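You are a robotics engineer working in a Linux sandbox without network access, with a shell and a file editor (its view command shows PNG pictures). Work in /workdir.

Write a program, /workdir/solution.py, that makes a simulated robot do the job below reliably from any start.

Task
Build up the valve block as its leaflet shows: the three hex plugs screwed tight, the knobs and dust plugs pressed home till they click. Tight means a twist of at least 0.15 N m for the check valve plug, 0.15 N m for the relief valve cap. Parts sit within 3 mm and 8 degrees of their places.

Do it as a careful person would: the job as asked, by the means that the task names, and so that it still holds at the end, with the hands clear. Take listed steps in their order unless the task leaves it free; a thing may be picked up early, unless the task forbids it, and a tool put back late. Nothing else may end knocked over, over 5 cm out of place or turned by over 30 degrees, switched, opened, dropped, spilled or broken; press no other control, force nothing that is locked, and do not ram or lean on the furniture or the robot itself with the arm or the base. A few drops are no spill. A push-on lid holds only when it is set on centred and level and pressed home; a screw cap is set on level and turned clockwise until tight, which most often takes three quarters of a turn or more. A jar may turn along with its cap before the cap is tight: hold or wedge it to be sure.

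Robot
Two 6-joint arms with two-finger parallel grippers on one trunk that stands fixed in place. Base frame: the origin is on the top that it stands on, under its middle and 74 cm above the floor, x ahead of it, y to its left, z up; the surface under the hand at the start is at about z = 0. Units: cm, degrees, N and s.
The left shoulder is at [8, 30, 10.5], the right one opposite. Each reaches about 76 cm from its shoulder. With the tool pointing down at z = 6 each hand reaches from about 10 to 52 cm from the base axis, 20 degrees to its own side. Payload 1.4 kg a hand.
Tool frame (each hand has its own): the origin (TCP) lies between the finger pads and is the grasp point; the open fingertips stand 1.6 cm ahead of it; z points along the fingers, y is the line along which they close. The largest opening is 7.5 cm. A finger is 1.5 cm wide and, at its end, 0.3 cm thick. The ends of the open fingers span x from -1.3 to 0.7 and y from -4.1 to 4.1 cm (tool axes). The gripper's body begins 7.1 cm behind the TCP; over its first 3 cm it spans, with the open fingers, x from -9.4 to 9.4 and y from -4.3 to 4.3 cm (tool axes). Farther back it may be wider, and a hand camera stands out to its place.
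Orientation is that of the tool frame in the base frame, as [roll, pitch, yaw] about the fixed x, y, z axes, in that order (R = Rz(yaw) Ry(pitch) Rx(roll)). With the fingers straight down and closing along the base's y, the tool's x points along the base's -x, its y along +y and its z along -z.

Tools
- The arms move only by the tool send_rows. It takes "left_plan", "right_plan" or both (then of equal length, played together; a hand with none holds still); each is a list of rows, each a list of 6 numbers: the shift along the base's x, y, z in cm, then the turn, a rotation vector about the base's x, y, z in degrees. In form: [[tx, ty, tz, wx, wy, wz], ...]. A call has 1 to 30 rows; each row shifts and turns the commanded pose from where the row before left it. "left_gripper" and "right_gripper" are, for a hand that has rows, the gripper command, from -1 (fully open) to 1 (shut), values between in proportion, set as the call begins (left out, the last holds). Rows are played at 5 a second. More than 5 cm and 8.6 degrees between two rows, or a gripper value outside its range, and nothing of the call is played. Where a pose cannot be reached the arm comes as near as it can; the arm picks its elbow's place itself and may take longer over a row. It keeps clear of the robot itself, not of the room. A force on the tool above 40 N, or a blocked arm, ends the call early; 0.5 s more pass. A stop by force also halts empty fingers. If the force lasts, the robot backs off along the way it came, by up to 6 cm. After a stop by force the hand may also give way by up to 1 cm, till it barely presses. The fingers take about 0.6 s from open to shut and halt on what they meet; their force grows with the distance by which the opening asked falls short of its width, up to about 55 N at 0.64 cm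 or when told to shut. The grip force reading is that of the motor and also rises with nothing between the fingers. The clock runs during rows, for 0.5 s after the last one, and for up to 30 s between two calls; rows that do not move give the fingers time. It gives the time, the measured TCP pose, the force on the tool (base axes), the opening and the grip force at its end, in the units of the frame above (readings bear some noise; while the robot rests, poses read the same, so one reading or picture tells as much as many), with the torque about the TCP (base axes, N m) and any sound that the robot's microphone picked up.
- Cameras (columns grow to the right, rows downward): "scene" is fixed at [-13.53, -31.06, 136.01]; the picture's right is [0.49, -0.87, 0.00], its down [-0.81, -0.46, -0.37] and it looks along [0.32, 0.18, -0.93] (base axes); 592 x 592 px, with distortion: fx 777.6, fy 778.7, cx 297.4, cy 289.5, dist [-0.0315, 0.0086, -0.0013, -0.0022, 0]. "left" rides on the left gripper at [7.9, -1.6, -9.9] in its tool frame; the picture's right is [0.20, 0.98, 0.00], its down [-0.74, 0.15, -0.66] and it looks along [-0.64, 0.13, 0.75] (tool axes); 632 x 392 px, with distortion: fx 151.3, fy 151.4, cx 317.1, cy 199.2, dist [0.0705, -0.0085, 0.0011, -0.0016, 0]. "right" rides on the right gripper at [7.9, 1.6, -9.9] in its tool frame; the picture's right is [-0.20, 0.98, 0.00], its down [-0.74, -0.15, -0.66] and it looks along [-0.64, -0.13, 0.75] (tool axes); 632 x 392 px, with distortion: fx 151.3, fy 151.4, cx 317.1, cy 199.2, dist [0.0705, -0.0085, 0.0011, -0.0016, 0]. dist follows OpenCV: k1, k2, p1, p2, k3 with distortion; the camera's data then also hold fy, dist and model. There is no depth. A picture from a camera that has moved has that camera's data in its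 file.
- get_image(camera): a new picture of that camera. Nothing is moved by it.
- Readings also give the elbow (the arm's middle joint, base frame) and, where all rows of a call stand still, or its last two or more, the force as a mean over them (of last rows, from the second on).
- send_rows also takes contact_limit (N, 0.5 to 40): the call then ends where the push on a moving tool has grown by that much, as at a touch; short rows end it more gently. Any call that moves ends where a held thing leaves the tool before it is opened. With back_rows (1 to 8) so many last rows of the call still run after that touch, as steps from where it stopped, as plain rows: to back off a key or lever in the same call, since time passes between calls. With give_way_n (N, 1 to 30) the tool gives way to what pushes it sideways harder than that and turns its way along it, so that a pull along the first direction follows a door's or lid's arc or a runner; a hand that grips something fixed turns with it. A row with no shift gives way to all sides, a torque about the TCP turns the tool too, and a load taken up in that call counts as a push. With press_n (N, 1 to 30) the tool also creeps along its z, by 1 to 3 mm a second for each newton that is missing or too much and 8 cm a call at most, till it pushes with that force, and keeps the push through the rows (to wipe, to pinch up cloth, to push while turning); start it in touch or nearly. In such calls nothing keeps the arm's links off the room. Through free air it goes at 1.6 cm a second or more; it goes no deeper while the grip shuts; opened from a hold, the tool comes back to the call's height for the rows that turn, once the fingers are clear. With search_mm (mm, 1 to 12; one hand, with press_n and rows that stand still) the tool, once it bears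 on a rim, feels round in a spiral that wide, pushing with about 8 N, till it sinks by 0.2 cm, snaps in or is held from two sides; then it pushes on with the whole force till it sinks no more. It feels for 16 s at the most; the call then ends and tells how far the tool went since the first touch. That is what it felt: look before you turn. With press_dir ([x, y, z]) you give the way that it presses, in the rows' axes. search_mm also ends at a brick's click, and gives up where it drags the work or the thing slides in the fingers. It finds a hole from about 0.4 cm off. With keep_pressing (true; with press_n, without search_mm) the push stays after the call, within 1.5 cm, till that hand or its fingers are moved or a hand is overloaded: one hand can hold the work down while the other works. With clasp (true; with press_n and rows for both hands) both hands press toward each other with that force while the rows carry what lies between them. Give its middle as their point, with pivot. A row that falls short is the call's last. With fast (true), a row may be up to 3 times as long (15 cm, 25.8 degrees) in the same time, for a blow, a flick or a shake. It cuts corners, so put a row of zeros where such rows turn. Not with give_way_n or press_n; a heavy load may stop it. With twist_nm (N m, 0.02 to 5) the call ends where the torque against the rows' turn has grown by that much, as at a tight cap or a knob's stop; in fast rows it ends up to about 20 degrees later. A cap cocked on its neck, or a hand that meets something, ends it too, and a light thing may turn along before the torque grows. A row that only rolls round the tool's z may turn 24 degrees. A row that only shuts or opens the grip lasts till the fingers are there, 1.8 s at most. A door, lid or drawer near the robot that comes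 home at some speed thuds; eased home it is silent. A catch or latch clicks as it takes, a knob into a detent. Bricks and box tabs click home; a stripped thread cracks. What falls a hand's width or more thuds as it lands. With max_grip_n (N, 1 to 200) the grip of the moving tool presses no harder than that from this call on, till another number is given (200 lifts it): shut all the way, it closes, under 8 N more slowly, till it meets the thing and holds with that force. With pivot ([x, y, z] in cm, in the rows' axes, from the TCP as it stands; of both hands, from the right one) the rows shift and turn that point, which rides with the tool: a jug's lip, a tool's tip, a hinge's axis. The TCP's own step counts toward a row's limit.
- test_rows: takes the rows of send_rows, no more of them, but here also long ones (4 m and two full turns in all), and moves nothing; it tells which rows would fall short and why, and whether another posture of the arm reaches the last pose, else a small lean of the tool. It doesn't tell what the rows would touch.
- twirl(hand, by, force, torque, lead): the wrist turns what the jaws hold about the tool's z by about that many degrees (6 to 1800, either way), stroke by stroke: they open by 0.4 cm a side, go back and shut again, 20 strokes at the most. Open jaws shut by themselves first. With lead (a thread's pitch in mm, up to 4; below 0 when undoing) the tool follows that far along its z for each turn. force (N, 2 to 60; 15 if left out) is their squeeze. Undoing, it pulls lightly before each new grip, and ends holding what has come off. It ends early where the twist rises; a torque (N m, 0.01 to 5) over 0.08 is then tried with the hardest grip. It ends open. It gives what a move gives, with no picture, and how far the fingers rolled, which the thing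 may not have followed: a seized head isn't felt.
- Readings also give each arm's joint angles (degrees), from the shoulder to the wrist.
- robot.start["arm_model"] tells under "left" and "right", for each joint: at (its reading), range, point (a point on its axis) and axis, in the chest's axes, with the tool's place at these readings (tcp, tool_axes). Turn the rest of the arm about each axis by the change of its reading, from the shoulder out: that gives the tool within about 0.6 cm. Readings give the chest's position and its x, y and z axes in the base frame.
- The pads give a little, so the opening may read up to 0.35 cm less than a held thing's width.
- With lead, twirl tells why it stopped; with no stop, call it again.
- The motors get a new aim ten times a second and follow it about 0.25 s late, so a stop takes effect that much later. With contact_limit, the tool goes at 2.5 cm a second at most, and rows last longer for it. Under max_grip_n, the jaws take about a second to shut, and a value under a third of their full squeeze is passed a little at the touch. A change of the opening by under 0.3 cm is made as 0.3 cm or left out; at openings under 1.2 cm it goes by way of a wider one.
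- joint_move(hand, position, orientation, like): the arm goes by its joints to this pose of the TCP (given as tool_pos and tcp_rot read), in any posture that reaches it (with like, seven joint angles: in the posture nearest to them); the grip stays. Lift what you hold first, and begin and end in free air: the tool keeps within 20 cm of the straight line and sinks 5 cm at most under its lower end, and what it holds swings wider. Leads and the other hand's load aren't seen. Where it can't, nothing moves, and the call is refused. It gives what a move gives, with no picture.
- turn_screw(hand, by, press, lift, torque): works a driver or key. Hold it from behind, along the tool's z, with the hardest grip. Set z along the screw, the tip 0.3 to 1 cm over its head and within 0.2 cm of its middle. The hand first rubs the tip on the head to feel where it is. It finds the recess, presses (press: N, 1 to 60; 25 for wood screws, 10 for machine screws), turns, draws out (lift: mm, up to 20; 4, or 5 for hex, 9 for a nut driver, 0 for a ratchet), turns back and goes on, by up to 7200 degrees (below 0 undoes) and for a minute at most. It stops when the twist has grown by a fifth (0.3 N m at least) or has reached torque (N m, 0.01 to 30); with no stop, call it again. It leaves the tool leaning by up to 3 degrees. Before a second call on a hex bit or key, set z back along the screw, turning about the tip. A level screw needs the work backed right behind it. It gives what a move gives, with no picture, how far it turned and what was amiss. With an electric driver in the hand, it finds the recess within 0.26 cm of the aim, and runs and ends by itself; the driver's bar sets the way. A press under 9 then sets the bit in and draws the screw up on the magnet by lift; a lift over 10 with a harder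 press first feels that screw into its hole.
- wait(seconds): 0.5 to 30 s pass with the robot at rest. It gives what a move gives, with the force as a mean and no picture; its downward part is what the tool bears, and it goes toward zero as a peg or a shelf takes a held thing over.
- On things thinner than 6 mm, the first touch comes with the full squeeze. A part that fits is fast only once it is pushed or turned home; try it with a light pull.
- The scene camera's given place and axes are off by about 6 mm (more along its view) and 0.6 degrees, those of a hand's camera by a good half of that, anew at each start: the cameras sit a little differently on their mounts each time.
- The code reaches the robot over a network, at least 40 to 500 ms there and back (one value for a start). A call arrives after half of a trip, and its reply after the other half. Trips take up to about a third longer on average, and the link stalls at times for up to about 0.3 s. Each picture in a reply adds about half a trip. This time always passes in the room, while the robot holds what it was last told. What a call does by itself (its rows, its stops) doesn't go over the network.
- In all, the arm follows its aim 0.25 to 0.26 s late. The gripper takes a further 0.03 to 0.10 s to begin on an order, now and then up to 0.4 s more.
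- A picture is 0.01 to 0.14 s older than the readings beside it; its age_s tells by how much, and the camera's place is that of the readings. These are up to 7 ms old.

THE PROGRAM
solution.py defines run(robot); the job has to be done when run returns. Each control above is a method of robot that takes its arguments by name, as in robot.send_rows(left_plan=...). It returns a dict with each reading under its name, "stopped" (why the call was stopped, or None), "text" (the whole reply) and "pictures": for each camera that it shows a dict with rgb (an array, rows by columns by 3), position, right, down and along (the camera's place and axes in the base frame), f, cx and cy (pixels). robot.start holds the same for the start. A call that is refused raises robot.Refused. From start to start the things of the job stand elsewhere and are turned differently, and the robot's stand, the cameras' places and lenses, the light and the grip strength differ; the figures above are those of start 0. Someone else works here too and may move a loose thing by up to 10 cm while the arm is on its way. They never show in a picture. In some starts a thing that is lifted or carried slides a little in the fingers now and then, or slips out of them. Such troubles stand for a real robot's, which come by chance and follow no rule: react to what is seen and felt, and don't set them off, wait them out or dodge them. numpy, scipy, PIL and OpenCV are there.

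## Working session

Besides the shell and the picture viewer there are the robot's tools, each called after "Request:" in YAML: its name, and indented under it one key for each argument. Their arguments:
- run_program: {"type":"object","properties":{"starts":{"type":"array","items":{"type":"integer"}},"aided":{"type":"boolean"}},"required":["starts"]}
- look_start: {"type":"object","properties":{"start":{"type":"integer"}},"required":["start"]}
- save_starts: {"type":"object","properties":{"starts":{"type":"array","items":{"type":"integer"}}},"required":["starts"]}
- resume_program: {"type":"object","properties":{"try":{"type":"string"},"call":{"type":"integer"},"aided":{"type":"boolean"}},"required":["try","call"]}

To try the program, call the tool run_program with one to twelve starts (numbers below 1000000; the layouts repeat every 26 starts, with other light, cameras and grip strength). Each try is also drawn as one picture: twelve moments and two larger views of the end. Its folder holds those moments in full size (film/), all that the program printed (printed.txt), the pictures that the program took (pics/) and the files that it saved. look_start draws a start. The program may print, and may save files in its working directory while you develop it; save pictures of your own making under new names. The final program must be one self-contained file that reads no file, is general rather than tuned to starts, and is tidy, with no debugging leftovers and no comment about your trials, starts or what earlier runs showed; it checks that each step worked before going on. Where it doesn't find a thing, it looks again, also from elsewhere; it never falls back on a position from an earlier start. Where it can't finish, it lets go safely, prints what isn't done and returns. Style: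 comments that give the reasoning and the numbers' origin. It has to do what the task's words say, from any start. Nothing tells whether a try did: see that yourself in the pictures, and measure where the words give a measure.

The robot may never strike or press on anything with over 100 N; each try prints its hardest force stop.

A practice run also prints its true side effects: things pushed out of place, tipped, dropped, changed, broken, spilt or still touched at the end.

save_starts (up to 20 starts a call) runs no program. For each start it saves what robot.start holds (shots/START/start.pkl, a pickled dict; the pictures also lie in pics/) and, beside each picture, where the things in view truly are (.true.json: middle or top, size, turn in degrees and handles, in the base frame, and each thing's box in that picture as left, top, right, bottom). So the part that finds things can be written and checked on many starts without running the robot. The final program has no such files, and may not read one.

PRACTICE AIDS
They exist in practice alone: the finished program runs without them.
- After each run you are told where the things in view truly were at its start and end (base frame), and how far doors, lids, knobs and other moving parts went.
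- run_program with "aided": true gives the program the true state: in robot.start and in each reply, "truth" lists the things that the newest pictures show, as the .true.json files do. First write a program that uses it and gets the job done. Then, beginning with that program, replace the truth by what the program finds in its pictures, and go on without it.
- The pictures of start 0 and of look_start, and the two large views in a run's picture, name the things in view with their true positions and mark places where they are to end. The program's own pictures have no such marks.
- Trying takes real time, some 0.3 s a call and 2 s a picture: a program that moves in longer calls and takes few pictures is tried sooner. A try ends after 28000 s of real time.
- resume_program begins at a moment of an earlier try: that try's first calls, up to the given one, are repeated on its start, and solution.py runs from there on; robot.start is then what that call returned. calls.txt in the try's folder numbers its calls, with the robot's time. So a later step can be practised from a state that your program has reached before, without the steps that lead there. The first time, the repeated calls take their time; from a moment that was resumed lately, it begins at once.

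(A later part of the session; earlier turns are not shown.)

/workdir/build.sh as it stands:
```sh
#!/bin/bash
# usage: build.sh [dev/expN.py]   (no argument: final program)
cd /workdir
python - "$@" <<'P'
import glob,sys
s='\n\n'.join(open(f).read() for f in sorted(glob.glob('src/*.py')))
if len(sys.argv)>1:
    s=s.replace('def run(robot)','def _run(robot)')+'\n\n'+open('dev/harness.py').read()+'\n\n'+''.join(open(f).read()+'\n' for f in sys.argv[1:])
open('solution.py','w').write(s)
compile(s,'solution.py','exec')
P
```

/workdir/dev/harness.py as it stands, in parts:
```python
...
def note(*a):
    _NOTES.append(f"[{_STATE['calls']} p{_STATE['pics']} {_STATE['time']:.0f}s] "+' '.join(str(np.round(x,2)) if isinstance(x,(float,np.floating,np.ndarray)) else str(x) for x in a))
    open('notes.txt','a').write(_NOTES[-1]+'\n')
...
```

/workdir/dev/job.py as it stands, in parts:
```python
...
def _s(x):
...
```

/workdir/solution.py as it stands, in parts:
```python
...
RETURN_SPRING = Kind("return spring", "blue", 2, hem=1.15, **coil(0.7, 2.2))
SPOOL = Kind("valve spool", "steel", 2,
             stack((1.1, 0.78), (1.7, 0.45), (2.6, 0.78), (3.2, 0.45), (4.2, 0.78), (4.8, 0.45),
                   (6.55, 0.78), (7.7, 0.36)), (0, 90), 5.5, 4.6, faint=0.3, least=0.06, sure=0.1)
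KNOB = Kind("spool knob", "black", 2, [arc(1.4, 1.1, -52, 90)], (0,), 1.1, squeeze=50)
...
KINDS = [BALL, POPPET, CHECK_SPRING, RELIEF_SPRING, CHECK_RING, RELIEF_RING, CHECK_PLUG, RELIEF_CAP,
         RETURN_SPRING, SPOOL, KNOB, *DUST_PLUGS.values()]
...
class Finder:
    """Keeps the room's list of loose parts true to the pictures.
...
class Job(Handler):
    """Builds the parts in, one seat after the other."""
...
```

```bash
cd /workdir && sed -n 300,620p src/70_handle.py
```

```text
            raise Trouble("the fingers did not find the bench")
        arm.correct(error * UP)
        if detour:
            arm.rise(3.0)
            self.travel(arm, grip.joints[1], grip.opening, rest=1)
        return error

    def take(self, grip, part, view):
        """From above the part that a view has shown: down, shut, and up again with it."""
        arm, kind, planned = grip.arm, part.kind, part.centre
        ring, self.unfound = kind in RINGS, self.finder.missing(kind)
        if part.lodged:  # a touch may send it down
            self.finder.forget(part)
        if part.centre[2] < TOP - 1:
            ray = part.centre - view.eye  # seen from higher up, a part lies farther off
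            higher = self.touch(grip) * (view.arm is arm)
            part.centre = part.centre - higher * ray * [1, 1, 0] / ray[2]
        arm.slide(grip.point + part.centre - planned + 1.4 * UP, grip.axes, speed=6.0, rest=3,
                  opening=grip.opening)
        view = self.view_of(part, arm)
        found = self.finder.locate([view], part, 0.8)
        if found.seen:
            part.centre = found.centre
        elif found.views and kind is not SPOOL:
            raise Trouble(f"the {kind.name} is no longer there")
        point = grip.point + part.centre - planned
        lift = max(2.3, self.room.level(part.centre) + 1.2 - part.foot) * UP  # out of any hole
        if arm.line(point + lift, grip.axes) is None:
            raise Trouble(f"the {kind.name} could not be lifted from there")
        stop = point + 0.5 * ring * UP  # the last bit presses on the O-ring's peg
        if arm.slide(stop, grip.axes, speed=4.0, rest=3):
            arm.settle(stop, grip.axes, 0.08, height=0.13)
        if norm(arm.miss(stop, grip.axes, TIP * UP)[0]) > 0.45:
            raise Trouble(f"something keeps the fingers from the {kind.name}")
        if ring:
            arm.slide(point, grip.axes, speed=2.0, rest=3, free=False)
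        arm.shut(kind.squeeze)
        held = gripped(part, *arm.pose())
        # The pads give by about 0.1 cm; a hexagon may be held by its corners.
        least, most = kind.width - 0.4, kind.width + (0.3 if kind in SCREWED else 0.02)
        if ring:
            least, most = 0.25, 0.85
        elif part.axis[2] < 0.99 or grip.askew or part.lodged:
            least, most = 0.6 * kind.width, min(grip.opening - 0.2, 2 * kind.radius + kind.length)
        if not least < arm.width < most:
            width = arm.width
            arm.let_go(grip.opening)
            self.finder.blanks.append(part.centre)
            raise Trouble(f"the fingers shut to {width} cm, which is no {kind.name}")
        arm.load, arm.held_width = held, arm.width
        arm.slide(point + lift, grip.axes, speed=5.0, rest=3, free=False)
        self.finder.forget(part)
        if part.perched and ring:
            self.room.pegs.append((self.finder.peg_at(part) + 2.4 * UP, UP, 1.3, 0.9))
        if part.in_tray and kind is SPOOL:
            self.finder.emptied.append(part.centre)
        if kind not in (BALL, SPOOL):  # these mirror the fingers, and show where they are not
            if self.room.behind_block(arm.camera(arm.joints)[0], part.centre + lift, 1.0):
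                arm.rise(4.0)
            found = self.finder.in_hand(arm, self.snap(arm))
            arm.load = found if found.seen else held
        arm.correct(-arm.local)

    def release(self, arm, opening=None, rise=2.5):
        """Lets go and gets clear. Fingers that have jammed against a seat's wall close a little."""
        arm.let_go(max(opening or arm.width + 0.7, 1.25))  # under 1.2 cm they would overshoot
        low = arm.pose()[0][2]
        arm.rise(rise)
        if arm.pose()[0][2] < low + 0.3 * rise and arm.force[2] < -arm.FRICTION:
            arm.hold(4, arm.width - 0.4)
            arm.rise(rise)
        arm.correct(-arm.local)

    def rest_poses(self, arm, seat, tilt):
        """Tool poses that put the held part down at that tilt, with their costs.

        From 22 degrees a part rights itself, but a slim spool only from 6. A knob that is not
        upright would roll back, so it is rested in a port of the block, which holds it at any tilt.
        """
        held, kind = arm.load, arm.load.kind
        axes = aimed(0, np.arange(-46, 50, 3.0))
        if kind in RINGS:
            side = unit(np.cross(held.axis, [1, 0, 0]))
            axes = np.array([[np.cross(side, held.axis), side, held.axis]])
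        miss = np.abs(tilt_of(axes @ held.axis) - tilt)
        if tilt == 0:
            keep = miss < (6 if kind is SPOOL else 22)
        else:
            keep = miss < (miss.min() + 40 if kind is KNOB else 5)
        axes = (turn(np.outer(HEADINGS[::2], UP))[:, None] @ axes[keep]).reshape(-1, 3, 3)
        miss = np.tile(miss[keep], len(HEADINGS[::2]))
        middles, depths = axes @ held.centre, kind.depth(axes @ held.axis)
        if kind is KNOB and tilt:  # the middle of a ball of 1.4 cm, over a hole of 1.03 cm
            places = np.array([place for place in self.block.point(list(PORTS.values()))
                               if all(norm(part.centre - place) > 3 for part in self.room.parts)])
            middles, depths = axes @ held.at(kind.waist), 0.95
        else:
            places = self.free_places(arm, seat)[:48:4]
        tips = -(fingertips(arm.width + 0.7) @ transposed(axes))[..., 2].min(1)
        heights = np.maximum(depths - middles[:, 2], tips) + 0.03
        points = places[:, None] - middles * [1, 1, 0] + np.outer(heights, UP)
        cost = np.maximum(miss, 2) / 3 + np.arange(len(places))[:, None] / 4
        return points.reshape(-1, 3), np.tile(axes, (len(places), 1, 1)), cost.ravel()

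    def plan_rest(self, arm, seat):
        """Where to put the held part: upright, or else so that the next grip gets it further."""
        held, kind = arm.load, arm.load.kind
        for tilt in (0, 1) if kind is KNOB else kind.rests:
            points, axes, cost = self.rest_poses(arm, seat, tilt)
            if not len(points):
                continue
            joints, gaps = self.usable(arm, points + 0.1 * UP, axes, arm.width + 1.2)
            cost += awkward(joints[:, 0]) - np.minimum(arm.own_gap(joints[:, 0]), 3)
            cost += self.room.random.uniform(0, 2 if tilt else 0, len(cost))
            options = []
            for i in [i for i in cost.argsort() if gaps[i] > 0][:12]:
                part = held.posed(points[i], axes[i])
                if tilt == 0:
                    part = Part(kind, np.r_[part.centre[:2], kind.length / 2])
                try:
                    left = self.plan_grip(part, seat).left if tilt else 0
                except Trouble:
                    left = 180
                if arm.can_reach(joints[i, ::-1]):
                    options.append((left, points[i], axes[i], joints[i, 1], part))
                    if left < max(18, tilt_of(part.axis) - 72):
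                        break
            if options:
                return min(options, key=lambda option: option[0])[1:]
        raise Trouble(f"there is no place for the {kind.name}")

    def set_down(self, arm, seat):
        """Puts the held part on a free place, as upright as the hand can tilt it."""
        point, axes, above, part = self.plan_rest(arm, seat)
        part.perched = part.centre[2] > TOP
        self.travel(arm, above)
        if part.perched:
            self.align(arm, part.centre)
        arm.slide(point + 0.6 * UP, axes, speed=5.0, rest=3)
        if part.perched:
            arm.settle(point + 0.6 * UP, axes, 0.12)
        arm.feel(0.35, 2.0)
        arm.follow([arm.joints], free=False)  # takes the weight off it
        part.gain = part.match = 2.0
        self.finder.finds.append({part.kind: part})
        self.release(arm, arm.width + 1.2)
        self.finder.share_out()
        return part

    def take_stock(self, views=()):
        """Looks all over the bench for the furniture and for the loose parts."""
        views = [*views, *self.survey(views=views)]
        find_furniture(self.room, views)
        self.finder.finds = [find for find in self.finder.finds if not best_of(find).in_tray]
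        self.finder.share_out()
        self.finder.look_in_trays(views, True)
        self.finder.discover(views)

    def search(self, kind, near=None):
        """Looks round a place, then all over the bench, till a missing part of that kind shows."""
        finder, missing = self.finder, self.finder.missing(kind, kind.sure)
        on_block = near is not None and self.room.level(near) == TOP
        if not finder.missing(kind) or on_block and self.search_block(kind):
            return
        for radius in () if near is None else (13, 26):
            for view in self.survey(near, radius):
                finder.look_in_trays([view], False)
                finder.discover([view])
                if finder.missing(kind, kind.sure) < missing:
                    return
        self.take_stock()
        if finder.missing(kind, kind.sure) >= missing and not on_block:
            self.search_block(kind)

    def search_block(self, kind):
        """Looks at each half of the block's top from two sides; tells if that kind is on it."""
        views = []
        for y in (-6, -6, 6, 6):
            views.append(self.look_at(Part(kind, self.block.point([0, y, 1])), views))
        return self.finder.look_on_block([self.fitted_view(view) for view in views], kind)

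    def confirm(self, part, arm):
        """A fresh view of a part, if possible from where the hand is, and the part as it shows."""
        view = self.view_of(part, arm)
        if not self.finder.shows(view, part):
            view = self.look_at(part)
        return view, self.finder.recheck(part, [view]) if self.finder.shows(view, part) else part

    def examine(self, part, views=()):
        """Looks at a part from several sides to tell how it lies, or where it has gone."""
        views = list(views)
        while len(views) < (4 if part.kind is KNOB else 3):
            views.append(self.look_at(part, views))
        fresh = self.finder.recheck(part, views)
        if part.in_tray and (fresh is None or fresh.doubtful):  # its tray may have been moved
            self.take_stock(views)
        elif fresh is None:
            self.finder.discover(views)

    def fetch(self, seat):
        """Gives the arm that holds the seat's part, upright and within reach of the seat."""
        kind, examined, spot = seat.kind, np.full(3, np.inf), None
        missing = min(self.finder.missing(kind), self.finder.loose[kind] - 1)
        for _ in range(24):
            if self.finder.missing(kind) > missing:
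                self.search(kind, spot)
                missing = self.finder.missing(kind)
            parts = [part for part in self.room.parts if part.kind is kind]
            if not parts:
                break
            # Of a pair, one that is on the block goes first, or else the left one to the left seat.
            part = min(parts, key=lambda part: norm(part.centre - spot) if spot is not None else (
                self.finder.blanks_at(part), self.room.level(part.centre) < TOP,
                -part.centre[1] * seat.bore[1]))
            spot = part.centre
            try:
                grip = self.plan_grip(part, seat)
            except Trouble:
                if norm(spot - examined) < 1.5:
                    self.finder.blanks.append(spot)
                    raise
                self.examine(part)
                examined = spot
                continue
            self.travel(grip.arm, grip.joints[1], grip.opening)
            view, fresh = self.confirm(part, grip.arm)
            if fresh is None or fresh.kind is not kind:
                continue
            spot, along = fresh.centre, fresh.axis @ part.axis
            if fresh.doubtful and norm(spot - examined) > 1.5:
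                self.examine(fresh, [view])
                examined = spot
            elif (norm(spot - part.centre) < 1.2 and max(along, -along * kind.reversible) > 0.9
                  and abs(fresh.axis[2] - part.axis[2]) < 0.2):
                try:
                    grip = self.plan_grip(fresh, seat, grip)
                except Trouble:
                    continue
                if np.abs(grip.joints[1] - grip.arm.joints).max() > (1 if grip.askew else 4):
                    self.travel(grip.arm, grip.joints[1], grip.opening, rest=1)
                self.failures.append(grip)
                self.take(grip, fresh, view)
                self.failures.pop()
                if grip.direct:
                    return grip.arm
                spot, examined = self.set_down(grip.arm, seat).centre, np.full(3, np.inf)
        raise Trouble(f"no {kind.name} could be taken")
```

```bash
cd /workdir && export OMP_NUM_THREADS=1 && cat > dev/g43.py <<'E'
LIMIT=1500
_FLIP=[False]
def GROUPS(L):
    if L in (13,15,18,4): return (RETURN_SPRING,SPOOL,KNOB),KINDS,43
    _FLIP[0]=L in (2,7,20)
    return (RETURN_SPRING,SPOOL),(RETURN_SPRING,),43
_fs=Finder.find_stem
def _fs2(f,spool,views):
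    _fs(f,spool,views); note('    find_stem',_s(spool),spool.axis,'flip' if _FLIP[0] else '')
    if _FLIP[0]: spool.centre,spool.axis=spool.centre-1.15*spool.axis,-spool.axis
Finder.find_stem=_fs2
_st=Job.stands
def _st2(j,seat):
    _FLIP[0]=False; return _st(j,seat)
Job.stands=_st2
E
./build.sh && python dev/lint.py | tail -20; ./build.sh dev/job.py dev/inject.py dev/g43.py && wc -l solution.py
```

```text
unused []
attr? grip._replace 2412
attr? grip.askew 2581
attr? grip._replace 2391
attr? grip.cost 2398
attr? grip.cost 2412
attr? grip.cost 2445
attr? grip.cost 2394
attr? grip._replace 2446
attr? grip.cost 2454
attr? grip.cost 2391
attr? grip.askew 2777
long []
3450 solution.py
```

Request:
run_program:
  starts: [325,327,330,316,314,319,306,321]
  aided: true

```text
start 325: the program ran to its end; ended at 538 s after 263 calls; force stops 0; side effects: none; picture: runs/043_start325/film.png
truly, at the start (base frame, cm): steel ball middle [39.4, -7.4, 1.0], turned 90.0 degrees; check spring middle [27.2, 8.5, 2.8], turned -54.0 degrees; check valve o-ring middle [20.8, 11.5, 2.9], turned -85.0 degrees; return spring middle [40.5, -17.5, 1.1], turned 173.0 degrees; valve spool middle [38.6, 6.7, 4.5], turned -85.0 degrees; steel ball middle [30.7, -62.5, 1.0], turned 121.0 degrees; check spring middle [38.2, -54.0, 2.8], turned 140.0 degrees; return spring middle [34.5, -42.8, 2.9], turned 81.0 degrees; valve spool middle [39.7, -46.4, 4.5], turned -90.0 degrees; relief poppet middle [14.3, -1.9, 0.9], turned -110.0 degrees; relief spring middle [13.1, 15.2, 1.4], turned 106.0 degrees; relief valve o-ring middle [33.9, -52.6, 2.9], turned -90.0 degrees; check valve plug middle [34.9, -21.7, 1.4], turned -2.0 degrees; spool knob middle [37.1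, 12.8, 3.1], turned 10.0 degrees; dust plug middle [9.2, -0.5, 1.2], turned 168.0 degrees; check valve plug middle [36.8, -33.9, 1.4], turned -165.0 degrees
truly, at the end (base frame, cm): steel ball middle [39.4, -7.4, 1.0], turned 90.0 degrees; check spring middle [27.2, 8.5, 2.8], turned -54.0 degrees; check valve o-ring middle [20.8, 11.5, 2.9], turned -85.0 degrees; valve spool middle [28.7, -16.9, 6.7], turned 134.0 degrees; steel ball middle [30.7, -62.5, 1.0], turned 121.0 degrees; check spring middle [38.2, -54.0, 2.8], turned 140.0 degrees; check valve o-ring middle [22.3, -52.6, 2.9], turned -90.0 degrees; valve spool middle [28.7, -23.5, 6.7], turned -40.0 degrees; relief poppet middle [14.3, -1.9, 0.9], turned -110.0 degrees; relief spring middle [13.1, 15.2, 1.4], turned 106.0 degrees; relief valve o-ring middle [33.9, -52.6, 2.9], turned -90.0 degrees; check valve plug middle [34.9, -21.7, 1.4], turned -2.0 degrees; spool knob middle [28.7, -16.9, 10.7], turned -21.0 degrees; dust plug middle [9.2, -0.5, 1.2], turned 168.0 degrees; check valve plug middle [36.8, -33.9, 1.4], turned -165.0 degrees; spool knob middle [28.7, -23.5, 10.7], turned 28.0 degrees
ok return spring 73
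ok return spring 35
ok valve spool 63
ok valve spool 53
ok spool knob 84
ok spool knob 93
calls 263 pics 61 cpu 61 MB 270

start 327: the program ran to its end; ended at 638 s after 295 calls; force stops 0; side effects: none; picture: runs/043_start327/film.png
truly, at the start (base frame, cm): steel ball middle [16.4, 25.1, 1.0], turned -49.0 degrees; check spring middle [46.4, 15.5, 1.0], turned -54.0 degrees; check valve o-ring middle [22.3, 22.2, 2.9], turned -90.0 degrees; return spring middle [44.1, 25.4, 1.1], turned -69.0 degrees; valve spool middle [39.7, 16.0, 4.5], turned -90.0 degrees; steel ball middle [12.8, -4.1, 1.0], turned 120.0 degrees; check spring middle [42.0, -24.7, 1.0], turned 160.0 degrees; return spring middle [37.2, -18.9, 1.1], turned 89.0 degrees; valve spool middle [39.7, -36.4, 4.5], turned -90.0 degrees; relief poppet middle [33.6, 5.7, 1.0], turned -20.0 degrees; relief spring middle [38.5, -4.0, 1.4], turned 148.0 degrees; relief valve o-ring middle [33.9, -42.6, 2.9], turned -90.0 degrees; check valve plug middle [14.5, 1.5, 1.4], turned -106.0 degrees; spool knob middle [38.1, 26.9, 1.3], turned -164.0 degrees; dust plug middle [7.6, 10.6, 1.2], turned 113.0 degrees; check valve plug middle [17.2, -19.9, 1.4], turned 135.0 degrees
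truly, at the end (base frame, cm): steel ball middle [16.4, 25.1, 1.0], turned -49.0 degrees; check spring middle [46.4, 15.5, 1.0], turned -54.0 degrees; check valve o-ring middle [22.3, 22.2, 2.9], turned -90.0 degrees; valve spool middle [28.7, -6.9, 6.7], turned -129.0 degrees; steel ball middle [12.8, -4.1, 1.0], turned 120.0 degrees; check spring middle [42.0, -24.7, 1.0], turned 160.0 degrees; check valve o-ring middle [22.3, -42.6, 2.9], turned -90.0 degrees; valve spool middle [28.7, -13.5, 6.7], turned -38.0 degrees; relief poppet middle [33.6, 5.7, 1.0], turned -20.0 degrees; relief spring middle [38.5, -4.0, 1.4], turned 148.0 degrees; relief valve o-ring middle [33.9, -42.6, 2.9], turned -90.0 degrees; check valve plug middle [14.5, 1.5, 1.4], turned -106.0 degrees; spool knob middle [28.7, -6.9, 10.7], turned -134.0 degrees; dust plug middle [7.6, 10.6, 1.2], turned 113.0 degrees; check valve plug middle [17.2, -19.9, 1.4], turned 135.0 degrees; spool knob middle [28.7, -13.5, 10.7], turned 15.0 degrees
ok return spring 88
ok return spring 50
ok valve spool 99
ok valve spool 55
ok spool knob 92
ok spool knob 112
calls 295 pics 64 cpu 67 MB 274

start 330: the program ran to its end; ended at 760 s after 293 calls; force stops 0; side effects: none; picture: runs/043_start330/film.png
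truly, at the start (base frame, cm): steel ball middle [44.0, 27.4, 1.0], turned -62.0 degrees; check spring middle [38.9, -2.2, 1.0], turned 37.0 degrees; return spring middle [37.5, 36.8, 1.1], turned -30.0 degrees; valve spool middle [39.1, 26.7, 4.5], turned -90.0 degrees; steel ball middle [19.5, -37.3, 1.0], turned -128.0 degrees; check spring middle [24.1, -40.3, 1.0], turned -115.0 degrees; check valve o-ring middle [22.3, -32.6, 2.9], turned -90.0 degrees; return spring middle [40.1, 4.2, 1.1], turned -55.0 degrees; valve spool middle [39.7, -26.4, 4.5], turned -90.0 degrees; relief poppet middle [34.5, 1.2, 0.9], turned -10.0 degrees; relief spring middle [17.6, 22.5, 1.4], turned -150.0 degrees; relief valve o-ring middle [33.9, -32.6, 2.9], turned -90.0 degrees; check valve plug middle [12.4, 15.8, 1.4], turned -79.0 degrees; spool knob middle [19.1, 7.2, 1.3], turned 157.0 degrees; dust plug middle [44.1, 4.5, 1.2], turned 9.0 degrees; check valve plug middle [38.3, -12.8, 1.4], turned 167.0 degrees
truly, at the end (base frame, cm): steel ball middle [44.0, 27.4, 1.0], turned -62.0 degrees; check spring middle [38.9, -2.2, 1.0], turned 37.0 degrees; check valve o-ring middle [21.7, 32.8, 2.9], turned -90.0 degrees; valve spool middle [28.7, 3.1, 6.7], turned -128.0 degrees; steel ball middle [19.5, -37.3, 1.0], turned -128.0 degrees; check spring middle [24.1, -40.3, 1.0], turned -115.0 degrees; check valve o-ring middle [22.3, -32.6, 2.9], turned -90.0 degrees; valve spool middle [28.7, -3.5, 6.7], turned -51.0 degrees; relief poppet middle [34.5, 1.2, 0.9], turned -10.0 degrees; relief spring middle [17.6, 22.5, 1.4], turned -150.0 degrees; relief valve o-ring middle [33.9, -32.6, 2.9], turned -90.0 degrees; check valve plug middle [12.4, 15.8, 1.4], turned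 -79.0 degrees; spool knob middle [28.7, 3.1, 10.7], turned -73.0 degrees; dust plug middle [44.1, 4.5, 1.2], turned 9.0 degrees; check valve plug middle [38.3, -12.8, 1.4], turned 167.0 degrees; spool knob middle [28.7, -3.5, 10.7], turned -118.0 degrees
ok return spring 84
ok return spring 69
ok valve spool 78
ok valve spool 67
ok spool knob 188
ok spool knob 90
calls 293 pics 67 cpu 88 MB 291

start 316: the program ran to its end; ended at 867 s after 479 calls; force stops 0; side effects: none; picture: runs/043_start316/film.png
truly, at the start (base frame, cm): steel ball middle [17.2, -8.9, 1.0], turned -122.0 degrees; check spring middle [15.7, -20.7, 1.0], turned -62.0 degrees; check valve o-ring middle [22.3, 2.2, 2.9], turned -90.0 degrees; return spring middle [18.2, -33.6, 1.1], turned -79.0 degrees; valve spool middle [39.7, -4.0, 4.5], turned -90.0 degrees; steel ball middle [46.9, -61.9, 1.0], turned -157.0 degrees; check spring middle [15.4, -47.4, 1.0], turned -9.0 degrees; check valve o-ring middle [22.3, -62.6, 2.9], turned -90.0 degrees; return spring middle [18.1, -61.3, 1.1], turned -88.0 degrees; valve spool middle [39.7, -56.4, 4.5], turned -90.0 degrees; relief poppet middle [17.7, -4.4, 0.9], turned 70.0 degrees; relief spring middle [33.3, -16.4, 1.4], turned 11.0 degrees; relief valve o-ring middle [33.9, -62.6, 2.9], turned -90.0 degrees; check valve plug middle [48.2, -1.2, 1.4], turned 49.0 degrees; spool knob middle [44.6, 5.0, 1.4], turned -75.0 degrees; dust plug middle [16.5, -39.1, 1.2], turned 170.0 degrees
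truly, at the end (base frame, cm): steel ball middle [17.2, -8.9, 1.0], turned -122.0 degrees; check spring middle [15.7, -20.7, 1.0], turned -62.0 degrees; check valve o-ring middle [22.3, 2.2, 2.9], turned -90.0 degrees; valve spool middle [28.7, -26.9, 6.7], turned 177.0 degrees; steel ball middle [46.9, -61.9, 1.0], turned -157.0 degrees; check spring middle [15.4, -47.4, 1.0], turned -9.0 degrees; check valve o-ring middle [22.3, -62.6, 2.9], turned -90.0 degrees; valve spool middle [28.7, -33.5, 6.7], turned -131.0 degrees; relief poppet middle [17.7, -4.4, 0.9], turned 70.0 degrees; relief spring middle [33.3, -16.4, 1.4], turned 11.0 degrees; relief valve o-ring middle [33.9, -62.6, 2.9], turned -90.0 degrees; check valve plug middle [48.2, -1.2, 1.4], turned 49.0 degrees; spool knob middle [28.7, -26.9, 10.7], turned -139.0 degrees; dust plug middle [16.5, -39.1, 1.2], turned 170.0 degrees; check valve plug middle [34.4, -56.6, 3.2], turned 89.0 degrees; spool knob middle [28.7, -33.5, 10.7], turned -10.0 degrees
ok return spring 127
ok return spring 44
ok valve spool 62
Setback with the valve spool: the fingers did not find the bench.
ok valve spool 63
Setback with the spool knob: the spool knob does not go in.
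ok spool knob 370
ok spool knob 76
calls 479 pics 87 cpu 93 MB 340

start 314: the program ran to its end; ended at 863 s after 346 calls; force stops 0; side effects: none; picture: runs/043_start314/film.png
truly, at the start (base frame, cm): steel ball middle [12.7, -1.1, 1.0], turned 154.0 degrees; check spring middle [34.9, 9.2, 1.0], turned 122.0 degrees; return spring middle [18.5, 34.5, 1.1], turned 127.0 degrees; valve spool middle [39.2, 21.5, 4.5], turned -89.0 degrees; steel ball middle [20.6, -20.4, 1.0], turned 38.0 degrees; check spring middle [40.4, -36.7, 2.8], turned -136.0 degrees; check valve o-ring middle [22.3, -37.6, 2.9], turned -90.0 degrees; return spring middle [34.4, 1.6, 1.1], turned 64.0 degrees; valve spool middle [39.7, -31.4, 4.5], turned -90.0 degrees; relief poppet middle [41.2, 6.7, 0.9], turned -168.0 degrees; relief spring middle [46.0, 23.4, 1.4], turned -88.0 degrees; relief valve o-ring middle [33.9, -37.6, 2.9], turned -90.0 degrees; check valve plug middle [12.4, 13.4, 1.4], turned -30.0 degrees; spool knob middle [35.1, 31.9, 1.3], turned -13.0 degrees; dust plug middle [16.8, 1.9, 1.2], turned -179.0 degrees; check valve plug middle [12.8, -16.3, 1.4], turned -39.0 degrees
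truly, at the end (base frame, cm): steel ball middle [12.7, -1.1, 1.0], turned 154.0 degrees; check spring middle [34.9, 9.2, 1.0], turned 122.0 degrees; check valve o-ring middle [21.8, 27.4, 2.9], turned -89.0 degrees; valve spool middle [28.7, -8.5, 6.7], turned -76.0 degrees; steel ball middle [20.6, -20.4, 1.0], turned 38.0 degrees; check spring middle [40.4, -36.7, 2.8], turned -136.0 degrees; check valve o-ring middle [22.3, -37.6, 2.9], turned -90.0 degrees; valve spool middle [28.7, -1.9, 6.7], turned -46.0 degrees; relief poppet middle [44.2, 5.4, 0.9], turned -36.0 degrees; relief spring middle [46.0, 23.4, 1.4], turned -88.0 degrees; relief valve o-ring middle [33.9, -37.6, 2.9], turned -90.0 degrees; check valve plug middle [12.4, 13.4, 1.4], turned -30.0 degrees; spool knob middle [35.1, 31.9, 1.3], turned -13.0 degrees; dust plug middle [16.8, 1.9, 1.2], turned -179.0 degrees; check valve plug middle [12.8, -16.3, 1.4], turned -39.0 degrees; spool knob middle [27.6, -44.8, 1.3], turned -168.0 degrees
ok return spring 80
ok return spring 68
Setback with the valve spool: the valve spool has left the fingers.
Setback with the valve spool: there is no way to take the valve spool.
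ok valve spool 201
Setback with the valve spool: the valve spool has left the fingers.
ok valve spool 349
calls 346 pics 70 cpu 140 MB 291

start 319: the program ran to its end; ended at 860 s after 369 calls; force stops 0; side effects: none; picture: runs/043_start319/film.png
truly, at the start (base frame, cm): steel ball middle [43.7, 37.2, 1.0], turned -122.0 degrees; check spring middle [38.6, 39.1, 2.8], turned -60.0 degrees; check valve o-ring middle [22.3, 37.2, 2.9], turned -90.0 degrees; return spring middle [29.0, 20.8, 1.1], turned 96.0 degrees; valve spool middle [39.7, 31.0, 4.5], turned -90.0 degrees; steel ball middle [17.3, 3.5, 1.0], turned -5.0 degrees; check spring middle [16.5, -6.1, 1.0], turned 67.0 degrees; check valve o-ring middle [22.3, -27.6, 2.9], turned -90.0 degrees; return spring middle [38.9, -3.4, 1.1], turned 109.0 degrees; valve spool middle [39.7, -21.4, 4.5], turned -90.0 degrees; relief poppet middle [31.3, 41.8, 0.9], turned -176.0 degrees; relief spring middle [21.9, 19.3, 1.4], turned -138.0 degrees; relief valve o-ring middle [33.9, -27.6, 2.9], turned -90.0 degrees; check valve plug middle [16.6, 31.9, 1.4], turned 6.0 degrees; spool knob middle [33.4, 32.8, 3.1], turned -169.0 degrees; dust plug middle [36.0, 6.2, 1.2], turned 48.0 degrees
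truly, at the end (base frame, cm): steel ball middle [43.7, 37.2, 1.0], turned -122.0 degrees; check spring middle [38.6, 39.1, 2.8], turned -60.0 degrees; check valve o-ring middle [22.3, 37.2, 2.9], turned -90.0 degrees; valve spool middle [34.4, -9.5, 0.8], turned -131.0 degrees; steel ball middle [17.3, 3.5, 1.0], turned -5.0 degrees; check spring middle [16.5, -6.1, 1.0], turned 67.0 degrees; check valve o-ring middle [22.3, -27.6, 2.9], turned -90.0 degrees; valve spool middle [28.7, 1.5, 6.7], turned -39.0 degrees; relief poppet middle [31.3, 41.8, 0.9], turned -176.0 degrees; relief spring middle [21.9, 19.3, 1.4], turned -138.0 degrees; relief valve o-ring middle [33.9, -27.6, 2.9], turned -90.0 degrees; check valve plug middle [16.6, 31.9, 1.4], turned 6.0 degrees; spool knob middle [33.4, 32.8, 3.1], turned -169.0 degrees; dust plug middle [30.4, -9.1, 1.1], turned 120.0 degrees; check valve plug middle [16.4, -20.0, 1.4], turned 124.0 degrees; spool knob middle [27.9, -35.8, 1.3], turned 180.0 degrees
ok return spring 79
ok return spring 47
Setback with the valve spool: the valve spool has left the fingers.
Setback with the valve spool: the valve spool is not in its seat.
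Setback with the valve spool: there is no place for the valve spool.
Setback with the valve spool: there is no place for the valve spool.
Setback with the valve spool: there is no place for the valve spool.
Setback with the valve spool: there is no place for the valve spool.
Setback with the valve spool: there is no place for the valve spool.
Setback with the valve spool: there is no place for the valve spool.
Setback with the valve spool: there is no place for the valve spool.
Setback with the valve spool: there is no place for the valve spool.
FAILED valve spool there is no place for the valve spool 341
Setback with the valve spool: the valve spool has left the fingers.
ok valve spool 212
calls 369 pics 86 cpu 163 MB 341

start 306: the program ran to its end; ended at 823 s after 411 calls; force stops 0; side effects: none; picture: runs/043_start306/film.png
truly, at the start (base frame, cm): steel ball middle [44.1, 17.0, 1.0], turned 23.0 degrees; check spring middle [36.6, 3.5, 1.0], turned -25.0 degrees; check valve o-ring middle [22.3, 22.2, 2.9], turned -90.0 degrees; return spring middle [41.2, -6.7, 1.1], turned -67.0 degrees; valve spool middle [39.7, 16.0, 4.5], turned -90.0 degrees; steel ball middle [34.9, -22.7, 1.0], turned 82.0 degrees; check spring middle [15.8, -25.8, 1.0], turned -83.0 degrees; check valve o-ring middle [22.3, -42.6, 2.9], turned -90.0 degrees; return spring middle [34.4, -8.9, 1.1], turned -2.0 degrees; valve spool middle [39.7, -36.4, 4.5], turned -90.0 degrees; relief poppet middle [13.7, 2.8, 0.9], turned 107.0 degrees; relief spring middle [12.3, 22.5, 1.4], turned -112.0 degrees; relief valve o-ring middle [33.9, -42.6, 2.9], turned -90.0 degrees; spool knob middle [36.5, 22.4, 3.1], turned 60.0 degrees; dust plug middle [39.0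, -12.7, 1.2], turned 56.0 degrees; check valve plug middle [12.6, -17.6, 1.4], turned 90.0 degrees
truly, at the end (base frame, cm): steel ball middle [44.1, 17.0, 1.0], turned 23.0 degrees; check spring middle [40.8, 8.9, 2.7], turned -163.0 degrees; check valve o-ring middle [22.3, 22.2, 2.9], turned -90.0 degrees; valve spool middle [44.5, -10.0, 0.8], turned 137.0 degrees; steel ball middle [34.9, -22.7, 1.0], turned 82.0 degrees; check spring middle [15.8, -25.8, 1.0], turned -83.0 degrees; check valve o-ring middle [22.3, -42.6, 2.9], turned -90.0 degrees; valve spool middle [28.7, -13.5, 6.7], turned -93.0 degrees; relief spring middle [12.3, 22.5, 1.4], turned -112.0 degrees; relief valve o-ring middle [33.9, -42.5, 2.9], turned -90.0 degrees; spool knob middle [36.5, 22.4, 3.1], turned 60.0 degrees; check valve plug middle [12.6, -17.6, 1.4], turned 90.0 degrees; spool knob middle [15.9, -35.8, 1.3], turned 176.0 degrees; dust plug middle [17.7, -49.6, 1.2], turned 21.0 degrees; relief valve cap middle [38.4, -51.3, 1.6], turned 61.0 degrees; plain bush middle [24.2, 39.5, 2.6], turned -90.0 degrees
ok return spring 69
ok return spring 50
Setback with the valve spool: the valve spool has left the fingers.
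Setback with the valve spool: the valve spool is not in its seat.
Setback with the valve spool: there is no place for the valve spool.
Setback with the valve spool: there is no place for the valve spool.
Setback with the valve spool: there is no place for the valve spool.
Setback with the valve spool: there is no place for the valve spool.
Setback with the valve spool: there is no place for the valve spool.
Setback with the valve spool: there is no place for the valve spool.
Setback with the valve spool: there is no place for the valve spool.
Setback with the valve spool: there is no place for the valve spool.
FAILED valve spool there is no place for the valve spool 386
Setback with the valve spool: the valve spool has left the fingers.
Setback with the valve spool: something keeps the fingers from the valve spool.
ok valve spool 162
calls 411 pics 82 cpu 112 MB 286

start 321: the program ran to its end; ended at 805 s after 356 calls; force stops 0; side effects: none; picture: runs/043_start321/film.png
truly, at the start (base frame, cm): steel ball middle [34.9, 14.1, 2.8], turned -154.0 degrees; check spring middle [18.7, -4.2, 1.0], turned -144.0 degrees; check valve o-ring middle [20.6, 23.7, 2.9], turned -89.0 degrees; return spring middle [32.7, 28.8, 0.7], turned -169.0 degrees; valve spool middle [38.1, 18.0, 4.5], turned -89.0 degrees; steel ball middle [40.0, -17.0, 1.0], turned -101.0 degrees; check spring middle [23.0, -28.1, 1.0], turned 132.0 degrees; check valve o-ring middle [22.4, -44.8, 2.9], turned -92.0 degrees; return spring middle [38.8, -33.8, 2.9], turned 106.0 degrees; valve spool middle [40.0, -39.1, 4.5], turned -92.0 degrees; relief poppet middle [13.7, 2.2, 0.9], turned 158.0 degrees; relief spring middle [15.0, 18.2, 1.0], turned -88.0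 degrees; relief valve o-ring middle [34.0, -45.1, 2.9], turned -92.0 degrees; check valve plug middle [24.2, 3.7, 2.2], turned -167.0 degrees; spool knob middle [34.1, 4.6, 1.3], turned 25.0 degrees; dust plug middle [13.9, -9.1, 1.2], turned -151.0 degrees
truly, at the end (base frame, cm): steel ball middle [36.6, 15.7, 2.8], turned 69.0 degrees; check spring middle [18.7, -4.2, 1.0], turned -144.0 degrees; check valve o-ring middle [20.6, 23.7, 2.9], turned -89.0 degrees; valve spool middle [28.7, -6.9, 6.7], turned -109.0 degrees; steel ball middle [40.0, -17.0, 1.0], turned -101.0 degrees; check spring middle [23.0, -28.1, 1.0], turned 132.0 degrees; check valve o-ring middle [22.4, -44.8, 2.9], turned -92.0 degrees; valve spool middle [28.7, -13.5, 6.7], turned -121.0 degrees; relief poppet middle [13.7, 2.2, 0.9], turned 158.0 degrees; relief spring middle [15.0, 18.2, 1.0], turned -88.0 degrees; relief valve o-ring middle [34.0, -45.2, 2.9], turned -92.0 degrees; check valve plug middle [24.2, 3.7, 2.2], turned -167.0 degrees; spool knob middle [34.1, 4.6, 1.3], turned 25.0 degrees; dust plug middle [13.9, -9.1, 1.2], turned -151.0 degrees; check valve plug middle [47.8, -35.5, 1.4], turned 137.0 degrees; spool knob middle [14.8, -34.2, 1.3], turned -43.0 degrees
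Setback with the return spring: something keeps the fingers from the return spring.
ok return spring 201
ok return spring 49
Setback with the valve spool: the valve spool has left the fingers.
ok valve spool 282
Setback with the valve spool: the valve spool has left the fingers.
ok valve spool 126
calls 356 pics 72 cpu 104 MB 282
```

```bash
cd /workdir/dev && cat n.sh && grep -n "" ../runs/043_start319/notes.txt | sed -n '45,125p' | cut -c1-230
```

```text
#!/bin/bash
# n.sh run start from to  : notes between calls
awk -v a=$3 -v b=$4 '{c=substr($1,2)+0} c>=a&&c<=b' /workdir/runs/$(printf %03d $1)_start$2/notes.txt | grep -v SNAP | sed -E 's/ +/ /g; s/(plan_grip).*-> /\1 /; s/(take) grip\([^)]*\)/\1/; s/(recheck) <[^>]*>/\1/; s/ [0-9]+s\]/]/' | cut -c1-${W:-190}
45:[124 p39 260s]   lower right [return spring -3.3] -> None | 
46:[127 p40 264s]   has_dropped right [return spring -3.3] -> True | 
47:[127 p40 264s]   fit [return spring -3.3] -> None | pic40 truth [-0.23 -0.03  0.  ] tilt 0
48:[127 p40 264s] FIT [valve spool +3.3] cpu 63
49:[127 p40 264s] SNAP 127 [valve spool +3.3]
50:[130 p41 271s]   recheck <valve spool [39.65 30.89  4.45] t0 g0.1 m0.15> pic41 -> <valve spool [39.51 30.92  4.45] t0 g1.2 m0.18> | truth-belief [0.19 0.08 0.05] tilt 0
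51:[139 p41 288s]   touch grip(left tilt 0 op 2.9 direct True askew False risk 0.0 left 0 q [-6. 23. 93. 64. 90. 44.]) -> 0.293754401952915 | 
52:[141 p42 289s]     look <valve spool [39.65 30.9   4.45] t0 g0.9 m0.14> shift [ 0.05 -0.16  0.  ] truth-belief [0.05 0.1  0.05] tilt 0
53:[145 p42 297s]   take grip(left tilt 0 op 2.9 direct True askew False risk 0.0 left 0 q [-6. 23. 93. 64. 90. 44.]) <valve spool [39.65 30.9   4.45] t0 g1.2 m0.18> pic41 -> None | pic42 w 1.49 truth-belief(tool) [-0.07  0.07 -0.
54:[146 p42 301s] NOTE inject travel valve spool [32.28 13.51 13.1 ]
55:[148 p42 304s]     heard thud
56:[149 p42 306s]   !! travel Dropped the valve spool has left the fingers
57:[149 p42 306s]   RECOVER
58:[151 p42 309s]   SEARCH valve spool [32.83 13.48 14.12]
59:[155 p44 322s]   search valve spool [32.83 13.48 14.12] -> None | 
60:[155 p44 322s] FIT [valve spool +3.3] cpu 69
61:[155 p44 322s] SNAP 155 [valve spool +3.3]
62:[157 p45 331s]   recheck <valve spool [40.14 12.46  0.78] t90 g3.9 m0.40> pic45 -> <valve spool [40.14 12.46  0.78] t90 g3.9 m0.40> | truth-belief [-0.04 -0.16  0.02] tilt 90 DOUBT
63:[160 p46 342s]   look_at <valve spool [40.14 12.46  0.78] t90 g3.9 m0.40> pic45 -> pic46 | 
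64:[163 p47 355s]   look_at <valve spool [40.14 12.46  0.78] t90 g3.9 m0.40> pic45 pic46 -> pic47 | 
65:[163 p47 355s]     find_stem <valve spool [40.14 12.36  0.78] t90 g4.1 m0.44> [ 0.97 -0.26  0.  ] flip
66:[163 p47 355s]   recheck <valve spool [40.14 12.46  0.78] t90 g3.9 m0.40> pic45 pic46 pic47 -> <valve spool [38.83 12.62  0.78] t90 g4.1 m0.44> | truth-belief [ 1.27 -0.32  0.02] tilt 90
67:[163 p47 355s]   examine <valve spool [40.14 12.46  0.78] t90 g3.9 m0.40> pic45 -> None | 
68:[165 p48 364s]     find_stem <valve spool [37.73 12.82  0.78] t90 g1.5 m0.27> [ 0.97 -0.26  0.  ] flip
69:[165 p48 364s]   recheck <valve spool [38.83 12.62  0.78] t90 g4.1 m0.44> pic48 -> <valve spool [36.34 13.24  0.78] t90 g1.5 m0.27> | truth-belief [ 3.76 -0.94  0.02] tilt 90
70:[169 p50 370s]   look_at <valve spool [36.34 13.24  0.78] t90 g1.5 m0.27> -> pic50 | 
71:[169 p50 370s]   recheck <valve spool [36.34 13.24  0.78] t90 g1.5 m0.27> pic50 -> None | truth-belief [ 3.76 -0.94  0.02] tilt 90
72:[169 p50 370s]   SEARCH valve spool [36.34 13.24  0.78]
73:[173 p52 383s]   search valve spool [36.34 13.24  0.78] -> None | 
74:[175 p53 392s]     find_stem <valve spool [41.07 12.14  0.78] t90 g2.7 m0.29> [ 0.97 -0.26 -0.  ] flip
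75:[175 p53 392s]   recheck <valve spool [40.16 12.44  0.78] t90 g4.8 m0.47> pic53 -> <valve spool [39.76 12.36  0.78] t90 g2.7 m0.29> | truth-belief [ 0.34 -0.06  0.02] tilt 90
76:[177 p54 398s]     find_stem <valve spool [38.76 12.56  0.78] t90 g2.4 m0.33> [-0.97  0.26  0.  ] flip
77:[177 p54 398s]   recheck <valve spool [39.76 12.36  0.78] t90 g2.7 m0.29> pic54 -> <valve spool [39.51 12.34  0.78] t90 g2.4 m0.33> | truth-belief [ 0.59 -0.04  0.02] tilt 90
78:[179 p55 404s]   recheck <valve spool [39.51 12.34  0.78] t90 g2.4 m0.33> pic55 -> <valve spool [39.51 12.34  0.78] t90 g2.4 m0.33> | truth-belief [ 0.59 -0.04  0.02] tilt 90 DOUBT
79:[185 p55 412s]   touch grip(left tilt 20 op 3.5 direct False askew True risk 1.3 left 61 q [ 33.  26.  97.  47. 107.  26.]) -> 0.1847888607842479 | 
80:[187 p56 414s]     look <valve spool [40.39 12.31  0.78] t90 g2.2 m0.26> shift [ 0.69 -0.05  0.  ] truth-belief [-0.29 -0.01  0.02] tilt 90
81:[190 p56 420s]   take grip(left tilt 20 op 3.5 direct False askew True risk 1.3 left 61 q [ 33.  26.  97.  47. 107.  26.]) <valve spool [40.39 12.31  0.78] t90 g2.4 m0.33> pic55 -> None | pic56 w 1.47 truth-belief(tool) [ 0.31 
82:[190 p56 420s]   plan_rest left [valve spool +3.3] -> [15.04  9.09  2.39]   <valve spool [15.    8.85  0.87] t91 g0.0 m0.00> | 
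83:[196 p56 434s]   set_down left [valve spool +3.3] -> <valve spool [15.    8.85  0.87] t91 g2.0 m2.00> | 
84:[199 p57 447s]     find_stem <valve spool [15.5  10.15  0.78] t90 g1.5 m0.28> [-0.17 -0.98  0.  ] flip
85:[199 p57 447s]   recheck <valve spool [15.    8.85  0.87] t91 g2.0 m2.00> pic57 -> <valve spool [15.78 11.32  0.78] t90 g1.5 m0.28> | truth-belief [-0.58 -2.12  0.02] tilt 90
86:[202 p58 460s]   recheck <valve spool [15.78 11.32  0.78] t90 g1.5 m0.28> pic58 -> <steel ball [15.64 12.08  0.95] t0 g0.8 m0.32> | truth-belief [ 1.66 -8.58  0.05] tilt 0
87:[202 p58 460s]   SEARCH valve spool [15.78 11.32  0.78]
88:[204 p59 466s]   search valve spool [15.78 11.32  0.78] -> None | 
89:[207 p60 476s]     find_stem <valve spool [15.21  9.53  0.78] t90 g1.4 m0.28> [-0.17 -0.98  0.  ] flip
90:[207 p60 476s]   recheck <valve spool [15.11  9.53  0.78] t90 g2.0 m0.33> pic60 -> <valve spool [15.29 10.06  0.78] t90 g1.4 m0.28> | truth-belief [-0.09 -0.86  0.02] tilt 90
91:[211 p61 495s]     find_stem <valve spool [15.29  9.56  0.78] t90 g1.1 m0.27> [-0.17 -0.98  0.  ] flip
92:[211 p61 495s]   recheck <valve spool [15.29 10.06  0.78] t90 g1.4 m0.28> pic61 -> <valve spool [15.45 10.37  0.78] t90 g1.1 m0.27> | truth-belief [-0.25 -1.17  0.02] tilt 90
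93:[218 p61 508s]   touch grip(left tilt 43 op 2.9 direct True askew False risk 1.8 left 8 q [ 44. -28. 157.  24.  55. -48.]) -> -0.23132729398452362 | 
94:[220 p62 510s]     look <valve spool [15.43 10.89  0.78] t90 g0.3 m0.17> shift [-0.05 -0.05  0.  ] truth-belief [-0.23 -1.69  0.02] tilt 90
95:[223 p62 516s]   take grip(left tilt 43 op 2.9 direct True askew False risk 1.8 left 8 q [ 44. -28. 157.  24.  55. -48.]) <valve spool [15.43 10.89  0.78] t90 g1.1 m0.27> pic61 -> None | pic62 w 1.47 truth-belief(tool) [-1.13  
96:[226 p63 524s]   hover left [valve spool +3.3] ->  | pic63 w 1.47 truth-belief(tool) [-1.18  0.23  1.36] tilt 178 local [0.47 0.06 0.03]
97:[229 p63 529s]     height -1.2 [28.84  8.17  5.3 ] [1.0, 0.1, 0.1] 
98:[230 p63 531s]     height -2.19 [28.84  8.16  4.31] [-0.8, -0.1, 0.2] 
99:[230 p63 531s]   lower left [valve spool +3.3] -> None | 
100:[233 p63 539s]   over [28.87  8.13 11.45]  3.5 -> left  | 
101:[242 p64 557s]   stands [valve spool +3.3] -> False | 
102:[242 p64 557s]   !! fit Trouble the valve spool is not in its seat
103:[242 p64 557s]   RECOVER
104:[244 p64 560s] FIT [valve spool +3.3] cpu 110
105:[244 p64 560s] SNAP 244 [valve spool +3.3]
106:[246 p65 565s]   recheck <valve spool [28.87  8.13  5.6 ] t180 g2.0 m2.00> pic65 -> <valve spool [28.87  8.13  5.6 ] t180 g2.0 m2.00> | truth-belief [-0.17 -0.03  0.  ] tilt 180 DOUBT
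107:[248 p66 569s]   look_at <valve spool [28.87  8.13  5.6 ] t180 g2.0 m2.00> pic65 -> pic66 | 
108:[250 p67 575s]   look_at <valve spool [28.87  8.13  5.6 ] t180 g2.0 m2.00> pic65 pic66 -> pic67 | 
109:[250 p67 575s]   recheck <valve spool [28.87  8.13  5.6 ] t180 g2.0 m2.00> pic65 pic66 pic67 -> <valve spool [28.87  8.13  5.6 ] t180 g2.0 m2.00> | truth-belief [-0.17 -0.03  0.  ] tilt 180 DOUBT
110:[250 p67 575s]   examine <valve spool [28.87  8.13  5.6 ] t180 g2.0 m2.00> pic65 -> None | 
111:[252 p68 580s]   recheck <valve spool [28.87  8.13  5.6 ] t180 g2.0 m2.00> pic68 -> <valve spool [28.87  8.13  5.6 ] t180 g2.0 m2.00> | truth-belief [-0.17 -0.03  0.  ] tilt 180 DOUBT
112:[254 p69 582s]     look <valve spool [28.87  8.13  5.6 ] t180 g0.0 m0.00> shift [0. 0. 0.] truth-belief [-0.17 -0.03  0.  ] tilt 180
113:[257 p69 590s]   take grip(left tilt 43 op 2.9 direct False askew False risk 1.1 left 98 q [ 45. -17. 138.  17.  94.   4.]) <valve spool [28.87  8.13  5.6 ] t180 g2.0 m2.00> pic68 -> None | pic69 w 1.5 truth-belief(tool) [ 0.1
114:[257 p69 590s]   !! plan_rest Trouble there is no place for the valve spool
115:[257 p69 590s]   RECOVER
116:[258 p69 592s]   !! plan_rest Trouble there is no place for the valve spool
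117:[258 p69 592s]   RECOVER
118:[259 p69 594s]   !! plan_rest Trouble there is no place for the valve spool
119:[259 p69 594s]   RECOVER
120:[260 p69 596s]   !! plan_rest Trouble there is no place for the valve spool
121:[260 p69 596s]   RECOVER
122:[261 p69 598s]   !! plan_rest Trouble there is no place for the valve spool
123:[261 p69 598s]   RECOVER
124:[262 p69 600s]   !! plan_rest Trouble there is no place for the valve spool
125:[262 p69 600s]   RECOVER
```

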